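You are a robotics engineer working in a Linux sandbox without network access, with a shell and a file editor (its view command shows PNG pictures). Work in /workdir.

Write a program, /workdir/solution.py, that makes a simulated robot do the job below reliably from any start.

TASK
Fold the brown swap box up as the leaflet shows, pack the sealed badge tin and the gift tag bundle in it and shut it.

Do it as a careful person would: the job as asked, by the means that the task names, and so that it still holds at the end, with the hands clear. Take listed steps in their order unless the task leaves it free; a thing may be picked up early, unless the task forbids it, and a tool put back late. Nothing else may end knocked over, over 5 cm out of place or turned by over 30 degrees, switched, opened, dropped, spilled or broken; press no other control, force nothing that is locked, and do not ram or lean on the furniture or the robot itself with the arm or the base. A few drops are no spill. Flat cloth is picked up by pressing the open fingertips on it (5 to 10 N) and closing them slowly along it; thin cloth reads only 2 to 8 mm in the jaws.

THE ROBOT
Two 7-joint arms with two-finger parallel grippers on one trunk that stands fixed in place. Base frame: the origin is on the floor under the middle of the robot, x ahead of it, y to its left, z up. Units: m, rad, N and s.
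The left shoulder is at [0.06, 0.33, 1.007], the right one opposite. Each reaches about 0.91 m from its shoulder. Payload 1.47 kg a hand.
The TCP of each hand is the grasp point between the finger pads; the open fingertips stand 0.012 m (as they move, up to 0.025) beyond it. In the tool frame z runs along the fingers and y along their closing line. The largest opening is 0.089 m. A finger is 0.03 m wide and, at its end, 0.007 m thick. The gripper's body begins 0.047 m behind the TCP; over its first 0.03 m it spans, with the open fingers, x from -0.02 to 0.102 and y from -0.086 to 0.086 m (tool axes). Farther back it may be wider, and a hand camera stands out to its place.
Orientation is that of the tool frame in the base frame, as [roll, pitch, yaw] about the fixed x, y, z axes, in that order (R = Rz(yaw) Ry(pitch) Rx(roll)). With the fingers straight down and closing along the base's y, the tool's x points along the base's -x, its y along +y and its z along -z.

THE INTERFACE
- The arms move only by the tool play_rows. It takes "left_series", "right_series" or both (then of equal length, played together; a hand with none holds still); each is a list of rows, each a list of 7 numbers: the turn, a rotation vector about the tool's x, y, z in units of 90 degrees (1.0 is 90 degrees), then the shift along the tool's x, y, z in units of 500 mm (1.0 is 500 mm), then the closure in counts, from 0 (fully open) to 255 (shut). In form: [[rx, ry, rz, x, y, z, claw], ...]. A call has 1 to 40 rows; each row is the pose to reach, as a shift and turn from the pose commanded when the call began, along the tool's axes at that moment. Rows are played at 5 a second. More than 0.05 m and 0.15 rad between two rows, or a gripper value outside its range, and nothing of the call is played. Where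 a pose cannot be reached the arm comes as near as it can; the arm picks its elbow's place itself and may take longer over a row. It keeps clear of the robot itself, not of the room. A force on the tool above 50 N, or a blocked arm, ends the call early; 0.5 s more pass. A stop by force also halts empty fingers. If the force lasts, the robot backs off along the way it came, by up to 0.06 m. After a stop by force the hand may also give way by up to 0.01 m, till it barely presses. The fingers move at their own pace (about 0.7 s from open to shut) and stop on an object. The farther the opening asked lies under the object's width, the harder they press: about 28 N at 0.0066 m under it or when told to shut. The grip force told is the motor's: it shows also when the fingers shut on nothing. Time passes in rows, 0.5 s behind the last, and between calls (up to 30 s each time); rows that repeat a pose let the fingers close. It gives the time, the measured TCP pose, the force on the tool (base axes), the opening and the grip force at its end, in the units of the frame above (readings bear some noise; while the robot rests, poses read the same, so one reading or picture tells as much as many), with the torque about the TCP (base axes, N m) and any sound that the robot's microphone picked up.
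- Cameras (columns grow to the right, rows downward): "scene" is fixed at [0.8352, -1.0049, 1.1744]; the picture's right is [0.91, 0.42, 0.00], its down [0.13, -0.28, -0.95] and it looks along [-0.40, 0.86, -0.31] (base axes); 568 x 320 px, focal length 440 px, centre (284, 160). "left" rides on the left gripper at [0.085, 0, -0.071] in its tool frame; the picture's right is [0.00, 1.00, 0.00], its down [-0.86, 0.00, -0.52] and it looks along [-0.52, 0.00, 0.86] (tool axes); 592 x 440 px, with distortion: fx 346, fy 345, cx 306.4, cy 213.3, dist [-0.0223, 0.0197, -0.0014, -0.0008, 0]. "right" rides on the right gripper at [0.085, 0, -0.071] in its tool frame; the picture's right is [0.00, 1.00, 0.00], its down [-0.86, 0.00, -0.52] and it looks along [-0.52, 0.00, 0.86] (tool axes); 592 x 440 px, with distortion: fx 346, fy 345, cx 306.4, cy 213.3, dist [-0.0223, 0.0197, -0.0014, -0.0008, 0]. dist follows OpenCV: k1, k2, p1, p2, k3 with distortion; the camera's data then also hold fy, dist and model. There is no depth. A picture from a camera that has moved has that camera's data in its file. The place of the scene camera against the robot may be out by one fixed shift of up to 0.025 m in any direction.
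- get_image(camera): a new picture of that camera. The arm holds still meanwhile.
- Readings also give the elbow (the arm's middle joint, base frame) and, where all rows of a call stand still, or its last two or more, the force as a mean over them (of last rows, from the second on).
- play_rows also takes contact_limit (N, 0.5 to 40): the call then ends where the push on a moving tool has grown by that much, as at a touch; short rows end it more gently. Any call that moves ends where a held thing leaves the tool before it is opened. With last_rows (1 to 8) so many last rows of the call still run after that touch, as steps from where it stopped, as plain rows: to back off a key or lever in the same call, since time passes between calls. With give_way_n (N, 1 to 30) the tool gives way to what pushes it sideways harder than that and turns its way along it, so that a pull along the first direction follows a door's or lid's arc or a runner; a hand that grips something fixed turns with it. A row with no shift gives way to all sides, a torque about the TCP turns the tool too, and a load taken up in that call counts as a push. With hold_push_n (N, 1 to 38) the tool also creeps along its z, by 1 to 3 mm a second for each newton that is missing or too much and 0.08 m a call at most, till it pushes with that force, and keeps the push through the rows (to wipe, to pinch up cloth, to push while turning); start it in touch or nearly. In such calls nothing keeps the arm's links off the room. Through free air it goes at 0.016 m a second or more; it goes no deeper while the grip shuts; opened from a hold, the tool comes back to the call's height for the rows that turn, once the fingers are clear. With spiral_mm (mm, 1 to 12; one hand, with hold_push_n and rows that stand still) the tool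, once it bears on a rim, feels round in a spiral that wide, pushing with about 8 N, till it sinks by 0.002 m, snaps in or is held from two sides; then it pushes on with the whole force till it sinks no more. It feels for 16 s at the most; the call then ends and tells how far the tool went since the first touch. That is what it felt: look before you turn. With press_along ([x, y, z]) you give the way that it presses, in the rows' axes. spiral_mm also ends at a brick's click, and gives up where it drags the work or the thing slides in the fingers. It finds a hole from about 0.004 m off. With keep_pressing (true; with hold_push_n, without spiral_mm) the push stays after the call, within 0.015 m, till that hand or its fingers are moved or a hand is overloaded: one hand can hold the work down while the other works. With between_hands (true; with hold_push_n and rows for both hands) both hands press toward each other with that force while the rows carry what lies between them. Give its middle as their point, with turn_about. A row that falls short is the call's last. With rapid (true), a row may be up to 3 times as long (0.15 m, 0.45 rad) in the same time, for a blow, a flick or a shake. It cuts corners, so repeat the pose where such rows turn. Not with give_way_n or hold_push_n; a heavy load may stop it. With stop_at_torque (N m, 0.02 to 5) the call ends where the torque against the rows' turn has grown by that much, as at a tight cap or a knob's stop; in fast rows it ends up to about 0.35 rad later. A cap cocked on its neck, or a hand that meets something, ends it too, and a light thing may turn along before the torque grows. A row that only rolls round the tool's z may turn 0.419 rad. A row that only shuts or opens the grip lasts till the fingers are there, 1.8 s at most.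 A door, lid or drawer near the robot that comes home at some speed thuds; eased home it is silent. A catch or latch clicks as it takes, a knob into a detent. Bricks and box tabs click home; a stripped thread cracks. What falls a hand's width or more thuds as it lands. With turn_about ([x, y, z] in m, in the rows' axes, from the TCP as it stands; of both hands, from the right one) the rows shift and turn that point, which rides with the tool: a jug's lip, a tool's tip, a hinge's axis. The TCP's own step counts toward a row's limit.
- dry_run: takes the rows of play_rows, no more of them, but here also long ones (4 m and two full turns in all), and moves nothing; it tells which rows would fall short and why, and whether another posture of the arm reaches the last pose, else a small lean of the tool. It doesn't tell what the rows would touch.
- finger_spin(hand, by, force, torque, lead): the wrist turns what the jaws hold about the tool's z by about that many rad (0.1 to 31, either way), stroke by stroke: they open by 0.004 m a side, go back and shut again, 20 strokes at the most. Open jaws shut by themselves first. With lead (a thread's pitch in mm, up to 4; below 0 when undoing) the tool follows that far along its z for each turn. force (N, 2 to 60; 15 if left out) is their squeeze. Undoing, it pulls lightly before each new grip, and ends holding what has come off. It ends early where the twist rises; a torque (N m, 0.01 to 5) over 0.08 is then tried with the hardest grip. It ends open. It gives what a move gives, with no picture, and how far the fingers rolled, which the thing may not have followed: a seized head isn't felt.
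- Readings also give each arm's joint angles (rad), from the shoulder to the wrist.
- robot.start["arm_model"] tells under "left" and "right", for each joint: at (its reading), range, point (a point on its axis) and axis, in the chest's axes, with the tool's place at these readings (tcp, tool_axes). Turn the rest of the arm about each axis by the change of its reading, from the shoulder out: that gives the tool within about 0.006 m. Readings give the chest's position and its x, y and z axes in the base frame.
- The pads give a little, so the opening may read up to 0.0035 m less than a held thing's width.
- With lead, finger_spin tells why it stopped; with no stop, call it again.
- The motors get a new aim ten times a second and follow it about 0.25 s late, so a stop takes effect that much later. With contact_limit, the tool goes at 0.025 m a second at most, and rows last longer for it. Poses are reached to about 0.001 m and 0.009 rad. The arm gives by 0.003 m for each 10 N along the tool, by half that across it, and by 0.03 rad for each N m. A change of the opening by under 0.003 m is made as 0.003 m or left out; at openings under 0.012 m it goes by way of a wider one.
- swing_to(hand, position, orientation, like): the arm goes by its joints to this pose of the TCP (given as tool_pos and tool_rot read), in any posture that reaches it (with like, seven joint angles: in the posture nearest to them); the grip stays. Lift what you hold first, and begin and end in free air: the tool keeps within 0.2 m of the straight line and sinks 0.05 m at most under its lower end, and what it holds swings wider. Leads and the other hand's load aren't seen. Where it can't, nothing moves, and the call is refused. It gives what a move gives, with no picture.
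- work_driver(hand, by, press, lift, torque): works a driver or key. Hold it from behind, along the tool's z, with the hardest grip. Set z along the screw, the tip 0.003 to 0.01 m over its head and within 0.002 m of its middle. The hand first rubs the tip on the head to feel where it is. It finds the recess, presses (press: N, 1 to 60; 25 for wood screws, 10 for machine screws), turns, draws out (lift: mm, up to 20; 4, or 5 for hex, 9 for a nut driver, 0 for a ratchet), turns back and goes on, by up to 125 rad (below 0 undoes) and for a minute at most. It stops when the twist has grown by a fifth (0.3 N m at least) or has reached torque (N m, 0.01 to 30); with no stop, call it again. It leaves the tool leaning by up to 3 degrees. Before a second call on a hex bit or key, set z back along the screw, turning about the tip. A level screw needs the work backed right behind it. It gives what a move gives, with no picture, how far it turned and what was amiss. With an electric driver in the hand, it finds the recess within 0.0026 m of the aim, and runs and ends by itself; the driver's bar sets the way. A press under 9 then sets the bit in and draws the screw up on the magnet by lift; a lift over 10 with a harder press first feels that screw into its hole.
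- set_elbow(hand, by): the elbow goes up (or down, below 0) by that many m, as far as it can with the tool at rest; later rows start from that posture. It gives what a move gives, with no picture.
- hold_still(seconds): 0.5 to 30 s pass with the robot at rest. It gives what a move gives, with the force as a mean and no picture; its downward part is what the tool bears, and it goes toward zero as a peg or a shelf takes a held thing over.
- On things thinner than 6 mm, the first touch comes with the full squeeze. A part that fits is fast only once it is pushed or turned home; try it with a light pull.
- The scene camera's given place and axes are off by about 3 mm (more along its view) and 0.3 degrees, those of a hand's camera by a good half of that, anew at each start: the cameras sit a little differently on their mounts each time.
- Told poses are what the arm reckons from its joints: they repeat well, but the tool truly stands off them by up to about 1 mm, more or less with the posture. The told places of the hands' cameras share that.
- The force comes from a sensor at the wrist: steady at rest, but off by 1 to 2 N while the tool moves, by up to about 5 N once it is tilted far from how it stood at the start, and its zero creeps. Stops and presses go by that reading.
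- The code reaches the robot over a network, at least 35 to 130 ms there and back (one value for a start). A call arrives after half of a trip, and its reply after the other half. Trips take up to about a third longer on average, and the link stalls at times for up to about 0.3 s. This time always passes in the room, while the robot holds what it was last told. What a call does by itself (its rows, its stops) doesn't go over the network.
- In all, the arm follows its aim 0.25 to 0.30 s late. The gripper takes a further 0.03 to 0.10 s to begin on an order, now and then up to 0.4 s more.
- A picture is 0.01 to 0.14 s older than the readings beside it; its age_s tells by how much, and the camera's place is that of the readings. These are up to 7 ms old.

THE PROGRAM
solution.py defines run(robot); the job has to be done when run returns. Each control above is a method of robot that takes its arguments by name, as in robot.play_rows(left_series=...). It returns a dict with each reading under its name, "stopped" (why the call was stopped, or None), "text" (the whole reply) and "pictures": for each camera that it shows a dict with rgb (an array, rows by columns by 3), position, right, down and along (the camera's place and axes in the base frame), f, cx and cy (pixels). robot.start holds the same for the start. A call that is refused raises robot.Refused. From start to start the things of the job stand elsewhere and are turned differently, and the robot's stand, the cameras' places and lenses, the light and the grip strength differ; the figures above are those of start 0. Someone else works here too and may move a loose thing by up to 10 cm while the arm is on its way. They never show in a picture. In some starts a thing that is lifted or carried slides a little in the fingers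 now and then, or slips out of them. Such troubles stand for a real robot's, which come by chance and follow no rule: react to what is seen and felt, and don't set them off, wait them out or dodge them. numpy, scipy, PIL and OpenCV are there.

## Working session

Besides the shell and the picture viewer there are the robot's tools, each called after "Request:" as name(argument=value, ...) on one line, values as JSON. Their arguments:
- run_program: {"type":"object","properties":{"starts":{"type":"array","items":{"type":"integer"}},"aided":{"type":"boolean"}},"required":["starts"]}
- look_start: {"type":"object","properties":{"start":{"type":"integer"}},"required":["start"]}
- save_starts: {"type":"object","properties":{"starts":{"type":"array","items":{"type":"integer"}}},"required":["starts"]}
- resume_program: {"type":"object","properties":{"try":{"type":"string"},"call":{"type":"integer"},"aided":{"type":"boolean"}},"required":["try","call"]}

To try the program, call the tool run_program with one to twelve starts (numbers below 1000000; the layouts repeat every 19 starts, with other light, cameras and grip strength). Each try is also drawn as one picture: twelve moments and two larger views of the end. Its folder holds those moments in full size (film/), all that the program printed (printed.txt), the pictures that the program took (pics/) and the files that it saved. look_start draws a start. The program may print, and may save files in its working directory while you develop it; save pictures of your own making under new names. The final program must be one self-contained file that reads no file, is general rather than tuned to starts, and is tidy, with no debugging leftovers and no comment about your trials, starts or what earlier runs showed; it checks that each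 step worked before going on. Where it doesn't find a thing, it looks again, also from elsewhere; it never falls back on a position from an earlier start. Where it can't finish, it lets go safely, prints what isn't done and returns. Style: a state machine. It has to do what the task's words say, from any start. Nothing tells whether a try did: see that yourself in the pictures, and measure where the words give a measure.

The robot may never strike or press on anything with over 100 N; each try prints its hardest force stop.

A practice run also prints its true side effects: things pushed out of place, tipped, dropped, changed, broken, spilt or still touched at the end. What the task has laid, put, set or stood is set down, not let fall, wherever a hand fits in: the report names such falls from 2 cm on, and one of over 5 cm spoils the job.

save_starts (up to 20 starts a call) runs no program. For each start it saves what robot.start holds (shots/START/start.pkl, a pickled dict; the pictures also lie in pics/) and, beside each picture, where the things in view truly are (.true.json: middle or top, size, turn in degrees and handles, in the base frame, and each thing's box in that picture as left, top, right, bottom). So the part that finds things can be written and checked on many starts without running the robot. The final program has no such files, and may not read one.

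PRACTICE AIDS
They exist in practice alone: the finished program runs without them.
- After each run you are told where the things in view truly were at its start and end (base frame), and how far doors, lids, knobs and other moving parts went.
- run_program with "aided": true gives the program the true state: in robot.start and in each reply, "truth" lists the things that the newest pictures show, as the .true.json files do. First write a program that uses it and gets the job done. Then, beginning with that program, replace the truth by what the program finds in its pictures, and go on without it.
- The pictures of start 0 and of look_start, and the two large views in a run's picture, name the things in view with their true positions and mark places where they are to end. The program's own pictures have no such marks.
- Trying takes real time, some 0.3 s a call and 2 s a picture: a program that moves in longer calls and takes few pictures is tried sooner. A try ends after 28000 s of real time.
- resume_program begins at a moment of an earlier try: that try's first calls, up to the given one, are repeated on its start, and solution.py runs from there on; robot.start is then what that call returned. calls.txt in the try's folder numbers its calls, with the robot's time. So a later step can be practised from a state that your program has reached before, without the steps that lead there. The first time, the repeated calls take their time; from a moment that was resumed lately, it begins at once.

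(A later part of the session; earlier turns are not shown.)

```bash
cd /workdir/dev; wc -l src/*.py; ls
```

```text
   74 src/p0_head.py
  104 src/p1_box.py
  206 src/p2_vision.py
  112 src/p3_room.py
  228 src/p4_arm.py
  148 src/p5_plan.py
  430 src/p6_moves.py
  378 src/p7_bench.py
  368 src/p8_job.py
 2048 total
b.sh
base.py
build.sh
debug.py
e1.py
e10.py
e11.py
e12.py
e13.py
e14.py
e15.py
e16.py
e17.py
e18.py
e19.py
e2.py
e20.py
e21.py
e22.py
e23.py
e24.py
e25.py
e26.py
e27.py
e28.py
e29.py
e3.py
e30.py
e31.py
e32.py
e33.py
e34.py
e35.py
e36.py
e37.py
e38.py
e39.py
e4.py
e40.py
e41.py
e42.py
e43.py
e44.py
e5.py
e6.py
e7.py
e8.py
e9.py
ed.py
kin.py
lab.py
lay.py
log.txt
mk.sh
mock.py
ms.py
off.py
rep.py
show.py
sk.py
src
src_068
t1.py
t10.py
t11.py
t12.py
t13.py
t14.py
t15.py
t16.py
t17.py
t18.py
t19.py
t2.py
t3.py
t4.py
t5.py
t6.py
t7.py
t8.py
t9.py
vis.py
x1.py
x2.py
x3.py
```

```bash
cd /workdir/dev; cat src/p7*.py
```

```text
# ---------------------------------------------------------------- seeing and moving at the table

POSE_SLACK = {"x": 0.012, "y": 0.012, "yaw": 4}


class Bench:
    """What is known of the table, and the moves that all steps share."""

    def __init__(self, robot):
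        self.rig, self.eyes, self.planner = Rig(robot), Eyes(), Planner(None)
        self.box = None
        self.things = {}
        self.fixed = {"rim"}
        self.busy, self.parked = set(), set()

    def obstacles(self, hand):
        """The other arm, at its work or parked, as balls."""
        pose = self.rig.pose(other(hand)) if other(hand) in self.busy else park_ways(other(hand))[0].legs["park"][0]
        return arm_balls(other(hand), [pose])[0] + [0, 0, 0, ARMS_APART]

    def choose(self, plan, frame, obstacles=(), limit=60):
        cost, chosen = self.planner.choose(plan, frame, obstacles)
        if cost > limit:
            raise Trouble("there is no room for this move")
        return chosen

    def raised(self, hand, pose):
        """The pose drawn up clear of the box, and a little toward its shoulder to spare its reach."""
        top = self.box.cloud(CORNERS)[:, 2].max() + 0.06 if self.box else 0
        rise = max(0, top - pose.p[2], TABLE_Z + 0.14 - pose.p[2])
        return pose._replace(p=pose.p + rise * (Z + 0.25 * unit(across(SHOULDER[hand] - pose.p, Z))))

    def fly(self, hand, pose):
        """Go through free air to above a pose."""
        self.park(other(hand))
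        self.swing(hand, self.raised(hand, pose))
        self.parked.discard(hand)

    def swing(self, hand, pose):
        aim = self.rig.aim[hand]
        clear = self.raised(hand, aim)
        if clear.p[2] > aim.p[2] + 0.005:
            self.rig.go(hand, shifted(aim, min(60, (clear.p[2] - aim.p[2]) * 1000) * Z), clear)
        try:
            self.rig.swing(hand, pose)
        except OutOfReach:
            self.rig.swing(hand, halfway(hand, self.rig.aim[hand], pose))
            self.rig.swing(hand, pose)
        if abs(self.rig.aim[hand].width - pose.width) > 3:
            self.rig.grip(hand, pose.width)

    def park(self, hand):
        if hand not in self.parked | self.busy:
            self.swing(hand, self.choose(park_ways(hand), BASE, self.obstacles(hand), np.inf).legs["park"][0])
            self.parked.add(hand)

    def picture(self, hand, target, aside=0, **options):
        """Look at a point from the side of the hand's shoulder."""
        toward = SHOULDER[hand] - target
        azimuth = np.degrees(np.arctan2(toward[1], toward[0])) + aside
        ways = view_ways(hand, target * 1000, azimuth, self.box.axes[:, 0], **options)
        for _ in range(4):
            way = self.choose(ways, BASE, self.obstacles(hand), np.inf)
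            with contextlib.suppress(OutOfReach):
                self.fly(hand, way.legs["view"][0])
                return self.rig.view(hand)
            ways = [w for w in ways if norm(w.p[0] - way.p[0]) > 0.05]
        raise Trouble(f"the {hand} hand finds no place to look from")

    def middle(self):
        cloud = self.box.cloud(CORNERS)
        return (cloud.min(0) + cloud.max(0)) / 2 * [0.6, 0.6, 1] + self.box.origin * [0.4, 0.4, 0]

    def measure(self, views, creases, guesses=()):
        """Find the box anew, and the angles of the creases named, each among the angles given for it.

        guesses are other sets of angles that the box may have instead of the expected ones.
        """
        for reach, twist in ((0.024, 6), (0.13, 40)):
            fits = []
            for box in (self.box, *map(self.box.but, guesses)):
                box = self.eyes.search(views, box, reach, box["yaw"] + np.arange(-twist, twist + 1, 2))
                for name, angles in creases.items():
                    box = self.eyes.scan(views, box, name, angles)
                bent = [n for n in HINGES if (n in creases or box[n] > 8) and n not in self.fixed]
                fits.append(self.eyes.fit(views, box, {**POSE_SLACK, **dict.fromkeys(bent, 6)}))
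            box, match, _ = max(fits, key=lambda fit: fit[1] + 0.05 * (fit is fits[0]))
            if match > 0.65:
                self.box = box
                return
        raise Trouble("the box does not look as it should")

    def glance(self, hand, creases=None, play=20):
        """Look again while the other hand holds the box, which may have shifted under it by play mm."""
        before = self.box
        self.measure([self.picture(hand, self.middle())], creases or {})
        if norm(before.to_box(self.box.origin)) > play or abs(wrap(self.box["yaw"] - before["yaw"])) > play / 2:
            raise Trouble("the box has shifted under the hand that holds it")

    def expect(self, angles):
        self.box = self.box.but(angles)

    def leg(self, way, name):
        return [in_base(self.box, pose) for pose in way.legs[name]]

    def follow(self, way, name, step=30, **options):
        return self.rig.go(way.hand, *self.leg(way, name), step=step, **options)

    def approach(self, way, name, step=30):
        """Come down to a leg from free air, after seeing that the box is still there."""
        first, *rest = self.leg(way, name)
        self.fly(way.hand, first)
        if not self.busy and self.eyes.agreement(self.rig.view(way.hand), self.box) < 0.6:
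            raise Trouble("the box is not where it was")
        self.rig.go(way.hand, first)
        self.rig.go(way.hand, *rest, step=step)

    def hold(self, way, force):
        """Press the box down and keep it so."""
        self.approach(way, "over")
        self.follow(way, "down", 2, contact_limit=3)
        self.busy.add(way.hand)
        self.rig.press(way.hand, force, 10, keep_pressing=True)

    def let_up(self, hand):
        self.rig.unload(hand, 40 * Z)
        self.busy.discard(hand)

    def pinch(self, hand, least, most):
        width = self.rig.grip(hand, 0)
        if not least <= width <= most:
            raise Trouble(f"the fingers shut to {width:.1f} mm, so they missed the card")

    def grip_wall(self, way):
        self.approach(way, "enter")
        self.busy.add(way.hand)
        self.follow(way, "grip")
        self.pinch(way.hand, way.thick - 2.2, way.thick + 4)

    def release_wall(self, hand):
        self.rig.grip(hand, 35)
        self.let_up(hand)

    def lift_edge(self, way, top, force=18):
        """Push on a flat panel's edge toward its crease, and raise it by friction; a raised edge gives way at once."""
        rig, hand, outward = self.rig, way.hand, self.box.axes @ way.outward

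        def radial(a):
            return outward * cosd(a) + Z * sind(a)

        self.approach(way, "beside")
        zero = rig.force(hand)
        self.follow(way, "touch", 2, contact_limit=5)
        rig.press(hand, 4, 3)
        rig.go(hand, shifted(rig.aim[hand], -6 * outward))
        rig.press(hand, force, 4, unit(-outward - 0.1 * Z))
        rig.press(hand, force, 6, -outward)
        low, angle = rig.aim[hand].p[2], 0
        for goal in (22, 38, top):
            load = rig.force(hand) - zero
            if load @ radial(angle) < force / 2:
                break
            slack = 0.4 * across(load, outward) if angle == 0 else 0.6 * across(across(load, outward), Z)
            path = [shifted(rig.aim[hand], way.length * (radial(a) - radial(angle)) + slack)
                    for a in np.linspace(angle, goal, 5)]
            rig.push(hand, force, -radial((angle + goal) / 2), path, step=2)
            angle = np.degrees(np.arcsin(np.clip((rig.aim[hand].p[2] - low) * 1000 / way.length, -1, 1)))
        rig.unload(hand, outward * (way.length * (1 - cosd(angle)) + 22) + 8 * Z)
        if 0 < angle < top - 10:
            raise Trouble("the finger slid off the card's edge")

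    def withdraw(self, hand):
        """Let go of whatever the hand is at, and draw back along the fingers or else as the arm can."""
        rig = self.rig
        rig.sync(hand)
        self.busy.discard(hand)
        if 1.5 < rig.pose(hand).width < 65:
            rig.grip(hand, rig.pose(hand).width + 22)
        if self.raised(hand, rig.aim[hand]).p[2] > rig.aim[hand].p[2] + 0.01:
            homeward = unit(across(SHOULDER[hand] - rig.aim[hand].p, Z))
            for by in (10 * Z - 45 * rig.aim[hand].R[:, 2], 50 * Z, 30 * Z + 50 * homeward):
                with contextlib.suppress(OutOfReach):
                    rig.unload(hand, by)
                    return


# ---------------------------------------------------------------- the folding steps

def span(low, high, step=6):
    return np.arange(low, high + 1, step)


def fold_side(bench, plan, s):
    (hold, way), name = plan, sided("side", s)
    bench.hold(hold, 36)
    bench.glance(way.hand)
    if bench.box[name] < 14:
        bench.lift_edge(way, 52)
        bench.expect({name: 23})
        bench.glance(way.hand)
    bench.approach(way, "enter", 10)
    bench.follow(way, "sweep")
    bench.expect({name: 68})
    bench.follow(way, "return")
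    bench.let_up(hold.hand)


def sweep_ear(bench, way, result):
    bench.approach(way, "enter")
    bench.follow(way, "sweep")
    bench.expect(result)
    bench.follow(way, "leave")


def fold_ears(bench, plan, end):
    hold, *ways = plan
    bench.hold(hold, 12)
    bench.glance(ways[0].hand)
    for s, way in zip(SIDES, ways):
        name = sided("front ear" if end == FRONT else "back ear", s)
        if bench.box[name] < 60:
            sweep_ear(bench, way, {name: 75})
    bench.let_up(hold.hand)


def lift_front(bench, plan):
    hold, way = plan
    bench.hold(hold, 36)
    bench.glance(way.hand)
    if bench.box["inner"] + bench.box["rim"] + bench.box["front"] < 18:
        bench.lift_edge(way, 58)
        bench.expect({"inner": 22, "rim": 2})
        bench.glance(way.hand)
    bench.approach(way, "enter", 8)
    bench.follow(way, "grip")
    bench.pinch(way.hand, 0.8, 6)
    bench.follow(way, "swing")
    bench.expect({"front": 44, "rim": 3, "inner": 30})
    bench.follow(way, "leave")
    bench.let_up(hold.hand)


LOCKED = {"front": 90, "rim": 86, "inner": 94, "side-": 88, "side+": 88, "front ear-": 90, "front ear+": 90}
SPRUNG = {"front": 52, "rim": 33, "inner": 70, "side-": 77, "side+": 77, "front ear-": 78, "front ear+": 78}


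def lock_front(bench, plan):
    upright, rim, (roll, tab), _ = plan
    rig, front, back = bench.rig, roll.hand, upright.hand
    bench.approach(upright, "over")
    bench.busy.add(back)
    bench.follow(upright, "down", 4)
    rig.press(back, 10, keep_pressing=True)
    if abs(rig.aim[back].p[2] - bench.leg(upright, "down")[-1].p[2]) > 0.007:
        raise Trouble("the fingers slipped off the back ears")
    bench.expect({"side-": 92, "side+": 92, "back ear-": 90, "back ear+": 90})
    bench.glance(front, play=10)
    if bench.box["rim"] < SPRUNG["rim"]:
        bench.approach(rim, "enter")
        bench.follow(rim, "raise", 5)
        bench.follow(rim, "bend", 2)
        bench.expect({"front": 51, "rim": 24, "inner": 33})
        bench.follow(rim, "leave")
        bench.glance(front, {"front": span(8, 80)}, play=12)
    if bench.box["front"] < 25:
        raise Trouble("the front wall did not come up")
    bench.approach(roll, "enter")
    bench.follow(roll, "roll", 5)
    bench.busy.add(front)
    bench.follow(roll, "pinch", 5)
    bench.expect({**LOCKED, "back ear-": 78, "back ear+": 78})
    rig.unload(back, 40 * Z)
    bench.follow(tab, "over")
    bench.follow(tab, "down", 3)
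    rig.press(back, 28, keep_pressing=True)
    clicks = rig.clicks
    for _ in range(4):
        bench.follow(roll, "tight")
        bench.follow(roll, "loose")
        if rig.clicks > clicks:
            break
    rig.grip(front, 30)
    bench.let_up(back)
    bench.let_up(front)


def seat_front(bench, way):
    bench.hold(way, 26)
    bench.let_up(way.hand)
    bench.expect(LOCKED)
    bench.fixed.update(LOCKED)


def raise_back(bench, plan):
    grip, way, *ears = plan
    rig, front = bench.rig, grip.hand
    bench.grip_wall(grip)
    bench.glance(way.hand)
    for s, ear in zip(SIDES, ears):
        sweep_ear(bench, ear, {sided("back ear", s): 92})
    level, pivot = rig.aim[front], bench.box.to_base([0, -78, 0])

    def tipped(angle):
        R = turn(bench.box.axes[:, 0], angle)
        return Pose(pivot + R @ (level.p - pivot), R @ level.R, 0)

    rig.go(front, *map(tipped, (4, 8, 12)))
    bench.approach(way, "enter")
    rig.play({front: [tipped(a) for a in (8, 4, 0, 0)], way.hand: bench.leg(way, "take")})
    bench.follow(way, "swing")
    bench.expect({"back": 38, "lid": 2})
    bench.follow(way, "leave")
    bench.park(way.hand)
    bench.release_wall(front)


def fold_wing(bench, plan, s):
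    (hold, twist, squeeze), name = plan, sided("wing", s)
    hand = twist.hand
    bench.hold(hold, 26)
    if bench.box[name] < 40:
        bench.glance(hand)
        bench.approach(twist, "enter")
        bench.follow(twist, "grip")
        bench.pinch(hand, 0.8, 6)
        bench.follow(twist, "twist")
        bench.expect({name: 58})
        bench.follow(twist, "leave")
    bench.glance(hand)
    bench.approach(squeeze, "enter")
    bench.follow(squeeze, "fold", 5)
    bench.follow(squeeze, "grip")
    bench.pinch(hand, 2, 12)
    bench.expect({name: 92})
    bench.follow(squeeze, "leave")
    bench.park(hand)
    bench.let_up(hold.hand)


def fold_flap(bench, plan):
    hold, way = plan
    bench.hold(hold, 26)
    bench.glance(way.hand)
    bench.approach(way, "enter")
    bench.follow(way, "grip")
    bench.pinch(way.hand, 0.8, 6)
    bench.follow(way, "twist")
    bench.expect({"flap": 48})
    bench.follow(way, "leave")
    bench.park(way.hand)
    bench.let_up(hold.hand)


SHUT = {"back": 88, "lid": 92, "flap": 84, "back ear-": 90, "back ear+": 90}


def shut_lid(bench, plan):
    seat, hold, lid, blade = plan
    rig, front = bench.rig, hold.hand
    seat_front(bench, seat)
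    bench.hold(hold, 10)
    bench.glance(lid.hand)
    bench.approach(lid, "enter")
    bench.busy.add(lid.hand)
    bench.follow(lid, "raise")
    bench.follow(lid, "lower", 5)
    rig.unload(front, bench.box.axes @ [0, -5, 20])
    rig.go(front, shifted(rig.aim[front], bench.box.axes @ [0, -50, 0]))
    bench.follow(blade, "enter")
    bench.follow(blade, "push", 4)
    bench.follow(lid, "tuck", 3)
    bench.follow(blade, "leave")
    bench.follow(lid, "shut", 3)
    bench.expect(SHUT)
    bench.follow(lid, "leave", 8)
    bench.busy.clear()
```

```bash
cd /workdir/dev; cat src/p8*.py
```

```text
# ---------------------------------------------------------------- the job

Step = namedtuple("Step", "name plan work creases done")


def is_locked(box):
    return box["front"] > 80 and box["rim"] > 60


def steps():
    """The leaflet's steps, then the packing and the shutting. done tells from the box whether a step holds."""
    def side(s):
        name = sided("side", s)
        return Step(f"fold the {'right' if s > 0 else 'left'} side up", partial(side_plan, s=s), partial(fold_side, s=s),
                    {name: span(0, 96)}, lambda box: box[name] > 50)

    def ears(end, name):
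        names = [sided(name, s) for s in SIDES]
        return Step(f"fold the {name}s in", partial(ears_plan, end=end), partial(fold_ears, end=end),
                    {n: span(0, 90, 10) for n in names}, lambda box: all(box[n] > 60 for n in names))

    def wing(s):
        name = sided("wing", s)
        return Step(f"fold the {'right' if s > 0 else 'left'} wing", partial(wing_plan, s=s), partial(fold_wing, s=s),
                    {name: span(0, 102)}, lambda box: box[name] > 78)

    return [
        side(-1), side(1), ears(FRONT, "front ear"), ears(BACK, "back ear"),
        Step("raise the front wall", front_plan, lift_front, {"front": span(0, 66), "inner": span(0, 66)},
             lambda box: box["front"] > 25),
        Step("roll the inner wall in", lock_plan, lock_front, {}, is_locked),
        Step("press the tabs home", lambda hands, box: seat_plan(hands[FRONT]), seat_front, {}, None),
        Step("raise the back wall", back_plan, raise_back, {"back": span(0, 60, 4), "lid": span(0, 40, 4)},
             lambda box: box["back"] > 24),
        wing(-1), wing(1),
        Step("fold the flap", flap_plan, fold_flap, {"flap": span(0, 90)}, lambda box: box["flap"] > 30),
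        Step("pack the tags", None, "tags", {}, None),
        Step("pack the tin", None, "tin", {}, None),
        Step("shut the lid", shut_plan, shut_lid, {"back": span(28, 88), "lid": span(2, 92)},
             lambda box: box["back"] + box["lid"] > 172),
    ]


class State(enum.Enum):
    SURVEY = enum.auto()
    ARRANGE = enum.auto()
    WORK = enum.auto()
    INSPECT = enum.auto()
    RECOVER = enum.auto()
    FINISH = enum.auto()
    END = enum.auto()


class Job(Bench):
    """Each state is a method that returns the next state."""

    MOST_TROUBLES = 7

    def __init__(self, robot):
        super().__init__(robot)
        self.todo = steps()
        self.hands, self.heading, self.slot_side = {}, 0, 1
        self.troubles = self.moves = self.setbacks = 0
        self.before, self.finished = None, False
        self.carrying = None
        self.packed = set()
        self.shunned = []

    def run(self):
        state = State.SURVEY
        while state is not State.END:
            try:
                state = getattr(self, state.name.lower())()
            except Trouble as trouble:
                self.troubles += 1
                if isinstance(trouble, OutOfReach) and state is State.WORK:
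                    self.shunned.append(self.box)
                print(f"Trying to {self.todo[0].name if self.todo else 'finish'}: {trouble}")
                state = State.RECOVER

    def overview(self):
        views = []
        for hand in HANDS:
            side = np.sign(SHOULDER[hand][1])
            self.parked.add(other(hand))
            self.fly(hand, camera_at(np.array([330, side * 360, 1310]), np.array([630, side * 220, 735]), -X))
            views.append(self.rig.view(hand))
        self.parked.clear()
        return views

    def spot_things(self, views, kinds):
        seen = {kind: thing for kind in kinds if (thing := spot_thing(self.eyes, views, kind))}
        self.things.update(seen)
        return set(seen)

    def survey(self):
        views = self.overview()
        box = self.eyes.search(views, Box(0.55, -0.1), 0.45, np.arange(0, 360, 5))
        self.box, match, _ = self.eyes.fit(views, box, POSE_SLACK)
        if match < 0.5:
            self.box = None
            raise Trouble("the blank is not to be seen")
        self.spot_things(views, KINDS)
        self.planner = Planner(Room(self.eyes, views, self.box, self.things.values()))
        for hand in HANDS:
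            views += [self.picture(hand, self.middle(), aside, distance=410, tilt=22) for aside in (-50, 50)]
        self.box, match, _ = self.eyes.fit(views, self.box, POSE_SLACK, calibrate=True)
        self.spot_things(views, KINDS)
        self.planner = Planner(Room(self.eyes, views, self.box, self.things.values()))
        self.heading = 0 if cosd(self.box["yaw"]) > 0 else 180
        self.hands = dict(zip((BACK, FRONT), HANDS[::-1] if self.heading else HANDS))
        return State.ARRANGE

    def loose(self):
        return [thing for kind, thing in self.things.items() if kind not in self.packed]

    def support(self):
        """What has to lie over the table: the floor, and a finger's place beside each edge that is yet to be lifted."""
        flat = [n for n in ("side-", "side+", "inner") if self.box[n] < 15]
        return np.vstack([CORNERS[name] + 22 * PANELS[name].outward for name in ["floor", *flat]]) * [1, 1, 0]

    def arrange(self):
        """Make room for the next step: put the things aside and slide the box to where the arms work well."""
        step = self.todo[0]
        if step.plan is None or self.moves >= 4:
            return State.WORK
        plans = [s.plan(self.hands, self.box) for s in self.todo if s.plan]
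        goal = self.planner.place(self.box, plans, self.support(), self.loose(), self.heading, self.shunned)
        swept = np.vstack([box.cloud() for box in between(self.box, goal or self.box)])
        for thing in self.loose():
            bother = (self.planner.choose(plans[0], goal or self.box, thing.balls)[0]
                      - self.planner.choose(plans[0], goal or self.box)[0])
            if thing.gap(swept) < 0.02 or bother > 2:
                self.moves += 1
                self.put_aside(thing.kind, swept)
                return State.INSPECT
        if not goal:
            return State.WORK
        self.moves += 1
        (self.slide if max(self.box["side-"], self.box["side+"]) > 50 else self.drag)(goal)
        return State.INSPECT

    def drag(self, goal):
        """Slide the blank with both hands pressing on it, far enough apart to turn it."""
        options = []
        for hand in HANDS:
            rated = [(self.planner.choose(way, BASE)[0], way) for way in drag_ways(hand, self.box, goal)]
            options.append([(cost, way, arm_balls(hand, way.legs["slide"][::4])[..., :3])
                            for cost, way in sorted(rated, key=lambda r: r[0])[:50]])

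        def cost(pair):
            (cost_a, a, balls_a), (cost_b, b, balls_b) = pair
            return (cost_a + cost_b + excess(-norm(a.spot - b.spot), -260, 35)
                    + excess(-arms_gap(balls_a, balls_b).min(), -0.06, 0.008))

        pair = min(itertools.product(*options), key=cost)
        if cost(pair) > 100:
            raise Trouble("the hands cannot both reach the blank")
        rig, paths = self.rig, {way.hand: way.legs["slide"] for _, way, _ in pair}
        for hand, path in paths.items():
            self.fly(hand, path[0])
            self.busy.add(hand)
            rig.go(hand, shifted(path[0], 8 * Z))
            rig.go(hand, shifted(path[0], -12 * Z), step=3, contact_limit=4)
            paths[hand] = [pose._replace(p=pose.p + rig.aim[hand].p - path[0].p) for pose in path[:1] * 4 + path]
        rig.play(paths, step=12, spin=5, hold_push_n=7)
        self.box = goal
        for hand in HANDS:
            self.let_up(hand)

    def slide(self, goal):
        way = self.choose(slide_ways(self.box, goal), BASE)
        self.grip_wall(way.grip)
        self.rig.go(way.hand, *way.legs["slide"], step=15, spin=5)
        self.box = goal
        self.release_wall(way.hand)

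    def work(self):
        step = self.todo[0]
        self.before = {name: self.box[name] for name in HINGES}
        if step.plan:
            loose = np.vstack([np.zeros((0, 4))] + [thing.balls for thing in self.loose()])
            step.work(self, self.choose(step.plan(self.hands, self.box), self.box, loose, 200))
        else:
            self.pack(step.work)
        self.finished = True
        return State.INSPECT

    def inspect(self):
        """Look at the box with both hands off it, and go on to the next step if this one holds."""
        step = self.todo[0]
        views = [self.picture(hand, self.middle()) for hand in sorted(HANDS, key=lambda h: h in self.parked)]
        guesses = [self.before] * bool(self.before) + [SPRUNG] * int(self.box["rim"] > 20)
        self.measure(views, step.creases if self.before else {}, guesses)
        seen = self.spot_things(views, KINDS)
        finished, self.finished, self.before = self.finished, False, None
        undone = [kind for kind in seen & self.packed if not self.is_packed(kind)]
        if "front" in self.fixed and not is_locked(self.box):
            self.fixed = {"rim"}
            undone += [lock_front, seat_front]
        if undone:
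            self.todo[:0] = [s for s in steps() if s.work in undone]
            self.setbacks += 1
            return State.ARRANGE if self.setbacks < 5 else State.FINISH
        if step.plan is None:
            held = self.is_packed(step.work)
        else:
            held = step.done(self.box) if step.done else finished
        if held:
            self.todo.pop(0)
            self.troubles, self.moves, self.shunned = 0, 0, []
        elif finished and step.plan:
            self.troubles += 1
            print(f"The try to {step.name} did not hold.")
        if not self.todo or self.troubles > self.MOST_TROUBLES:
            return State.FINISH
        return State.ARRANGE

    def recover(self):
        if self.troubles > self.MOST_TROUBLES + 3:
            return State.FINISH
        if self.carrying:
            self.set_down(self.carrying)
        for hand in sorted(HANDS, key=lambda h: h in self.busy):
            with contextlib.suppress(Trouble):
                self.withdraw(hand)
        if self.troubles > self.MOST_TROUBLES or not self.todo:
            return State.FINISH
        return State.INSPECT if self.hands else State.SURVEY

    def finish(self):
        for hand in HANDS:
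            with contextlib.suppress(Trouble):
                self.park(hand)
        if self.todo:
            print("Not done: " + "; ".join(step.name for step in self.todo) + ".")
        else:
            print("The box is folded, packed and shut.")
        return State.END

    # the tin and the tags

    def is_packed(self, kind):
        """Whether a thing lies in the box, out of the way of the lid's wings and flap and of the other thing."""
        thing = self.things.get(kind)
        inside = thing and (np.abs(self.box.to_box(thing.balls[:, :3])[:, :2]) + thing.balls[:, 3:] * 1000
                            < (71, 64)).all()
        if inside and kind == "tags" and "tin" not in self.packed:
            self.slot_side = np.sign(self.box.to_box(thing.origin)[0])
            inside = thing.gap(slots("tin", self.box, self.slot_side)[0].origin[None]) > 0.022
        (self.packed.add if inside else self.packed.discard)(kind)
        return inside

    def locate(self, kind):
        """Where a thing lies now; if it is not where it was, it is looked for all over the table."""
        if kind not in self.things:
            self.spot_things(self.overview(), [kind])
        for hand, x, y in (("left", 0.5, 0.3), ("right", 0.5, -0.3), ("left", 0.75, 0.1), ("right", 0.75, -0.2),
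                           ("right", 0.55, -0.6), ("left", 0.55, 0.55)):
            if kind not in self.things:
                self.spot_things([self.picture(hand, np.array([x, y, TABLE_Z]), distance=500, tilt=35)], [kind])
        if kind not in self.things:
            raise Trouble(f"the {kind} cannot be seen")
        return self.things[kind]

    def around(self, kind):
        return np.vstack([box_balls(self.box)] + [t.balls for k, t in self.things.items() if k != kind])

    def best_transfer(self, kind, goals, penalties, tilts):
        """The cheapest grasp that suits both the thing and one of its goals: cost, way, the thing's frame, goal."""
        thing = self.locate(kind)
        starts = [thing._replace(yaw=thing.yaw + a) for a in range(0, 360, 180 if kind == "tags" else 15)]
        options = []
        for hand, tilt in itertools.product(HANDS, tilts):
            way = grasp_way(hand, kind, tilt)
            pick = self.planner.cost(way, *frames(starts), self.around(kind))
            put = self.planner.cost(way, *frames(goals)) + penalties - way.bias
            options.append((pick.min() + put.min(), way, starts[pick.argmin()], goals[put.argmin()]))
        return min(options, key=lambda option: option[0])

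    def put_aside(self, kind, keep_clear, hands=HANDS):
        """Set a thing down on bare table, away from the box but handy for these hands."""
        thing, room = self.locate(kind), self.planner.room
        spots = np.mgrid[0.26:0.76:0.025, -0.6:0.6:0.025, TABLE_Z:TABLE_Z + 0.001:1].reshape(3, -1).T
        spots = spots[(room.on_table(spots) > 0.07) & (room.clearance(spots + 0.02 * Z) > 0.075)]
        taken = np.vstack([keep_clear[::9]] + [t.balls[:, :3] for k, t in self.things.items() if k != kind])
        gap = norm((spots[:, None] - taken)[..., :2]).min(1)
        reach = np.min([norm((spots - SHOULDER[hand])[:, :2]) for hand in hands], 0)
        penalty = (excess(-gap, -0.14, 0.025) + excess(-gap, -0.08, 0.005) + excess(reach, 0.58, 0.03)
                   + 8 * norm(spots - thing.origin) + 4 * norm(spots - self.box.origin))
        best = np.argsort(penalty)[:40]
        if not len(best):
            raise Trouble("there is no bare place on the table")
        yaws = np.arange(0, 360, 30)
        goals = [Thing(kind, spots[i], yaw) for i in best for yaw in yaws]
        self.transfer(*self.best_transfer(kind, goals, np.repeat(penalty[best], len(yaws)), (0, -15, 15, 30, 45, 58)))

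    def pack(self, kind):
        if not self.packed:
            self.slot_side = 1 if self.box.to_box(self.locate("tags").origin - self.locate("tin").origin
                                                  + self.box.origin)[0] > 0 else -1
        goals = slots(kind, self.box, self.slot_side)
        option = self.best_transfer(kind, goals, 0, (0, -12, 12))
        if option[0] < (12 if self.moves < 2 else 60):
            return self.transfer(*option)
        self.moves += 1
        self.troubles += self.moves > 2
        ease = {hand: self.planner.cost(grasp_way(hand, kind, 0), *frames(goals)).min() for hand in HANDS}
        self.put_aside(kind, self.box.cloud(), [hand for hand in HANDS if ease[hand] < min(ease.values()) + 5])

    def sight(self, hand, thing, floor_z):
        """The thing as the hand's camera shows it now, turned as near as can be to how it was thought to lie."""
        seen = spot_thing(self.eyes, [self.rig.view(hand)], thing.kind, floor_z)
        twist = seen and (wrap(2 * (seen.yaw - thing.yaw)) / 2 if thing.kind == "tags" else 0)
        return seen and seen._replace(yaw=thing.yaw + twist)

    def transfer(self, cost, way, thing, goal):
        rig, hand, kind, width = self.rig, way.hand, thing.kind, KINDS[thing.kind].width
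        if cost > 80:
            raise Trouble(f"the {kind} cannot be reached")
        self.fly(hand, in_base(thing, way.legs["over"][0]))
        rig.go(hand, in_base(thing, way.legs["over"][0]))
        seen = self.sight(hand, thing, thing.origin[2])
        if not seen:
            del self.things[kind]
            raise Trouble(f"the {kind} is gone from its place")
        self.things[kind] = seen
        if norm(seen.origin - thing.origin) > 0.02 or abs(seen.yaw - thing.yaw) > 15:
            return
        above = in_base(seen, shifted(way.legs["down"][0], 22 * Z))
        rig.go(hand, above)
        if rig.go(hand, in_base(seen, way.legs["down"][0]), step=5, contact_limit=6) and (
                above.p[2] - rig.aim[hand].p[2] < 0.016):
            raise Trouble(f"the fingers landed on something beside the {kind}")
        if abs(rig.grip(hand, width - 7) - (width - 1.5)) > 3.5:
            raise Trouble(f"the fingers missed the {kind}")
        self.carrying = hand
        path = self.choose(carry_ways(way, seen, goal, self.box, self.planner.room), BASE, limit=np.inf)
        rig.go(hand, *[pose._replace(width=width - 7) for pose in path.legs["carry"]], step=20, spin=6, carrying=True)
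        held = self.sight(hand, goal, path.heights[-1])
        if held and norm((held.origin - goal.origin)[:2]) < 0.04:
            p, R, w = rig.aim[hand]
            twist = turn(Z, goal.yaw - held.yaw)
            rig.go(hand, Pose(goal.origin * [1, 1, 0] + held.origin * Z + twist @ (p - held.origin), twist @ R, w),
                   carrying=True)
        if rig.pose(hand).width < width - 5.5:
            raise Trouble(f"the {kind} slipped out")
        rig.go(hand, shifted(rig.aim[hand], (goal.origin[2] + 0.018 - path.heights[-1]) * 1000 * Z), step=12, carrying=True)
        self.things[kind] = goal
        self.set_down(hand)

    def set_down(self, hand):
        """Lower what the hand carries until it rests, then let go."""
        rig, self.carrying = self.rig, None
        if rig.pose(hand).width > rig.aim[hand].width + 2:
            rig.go(hand, shifted(rig.aim[hand], (TABLE_Z + 0.008 - rig.aim[hand].p[2]) * 1000 * Z), step=3, contact_limit=4)
            rig.grip(hand, rig.pose(hand).width + 14)
        self.let_up(hand)


def frames(things):
    return np.array([t.origin for t in things]), turn(Z, [t.yaw for t in things])


def run(robot):
    Job(robot).run()
```

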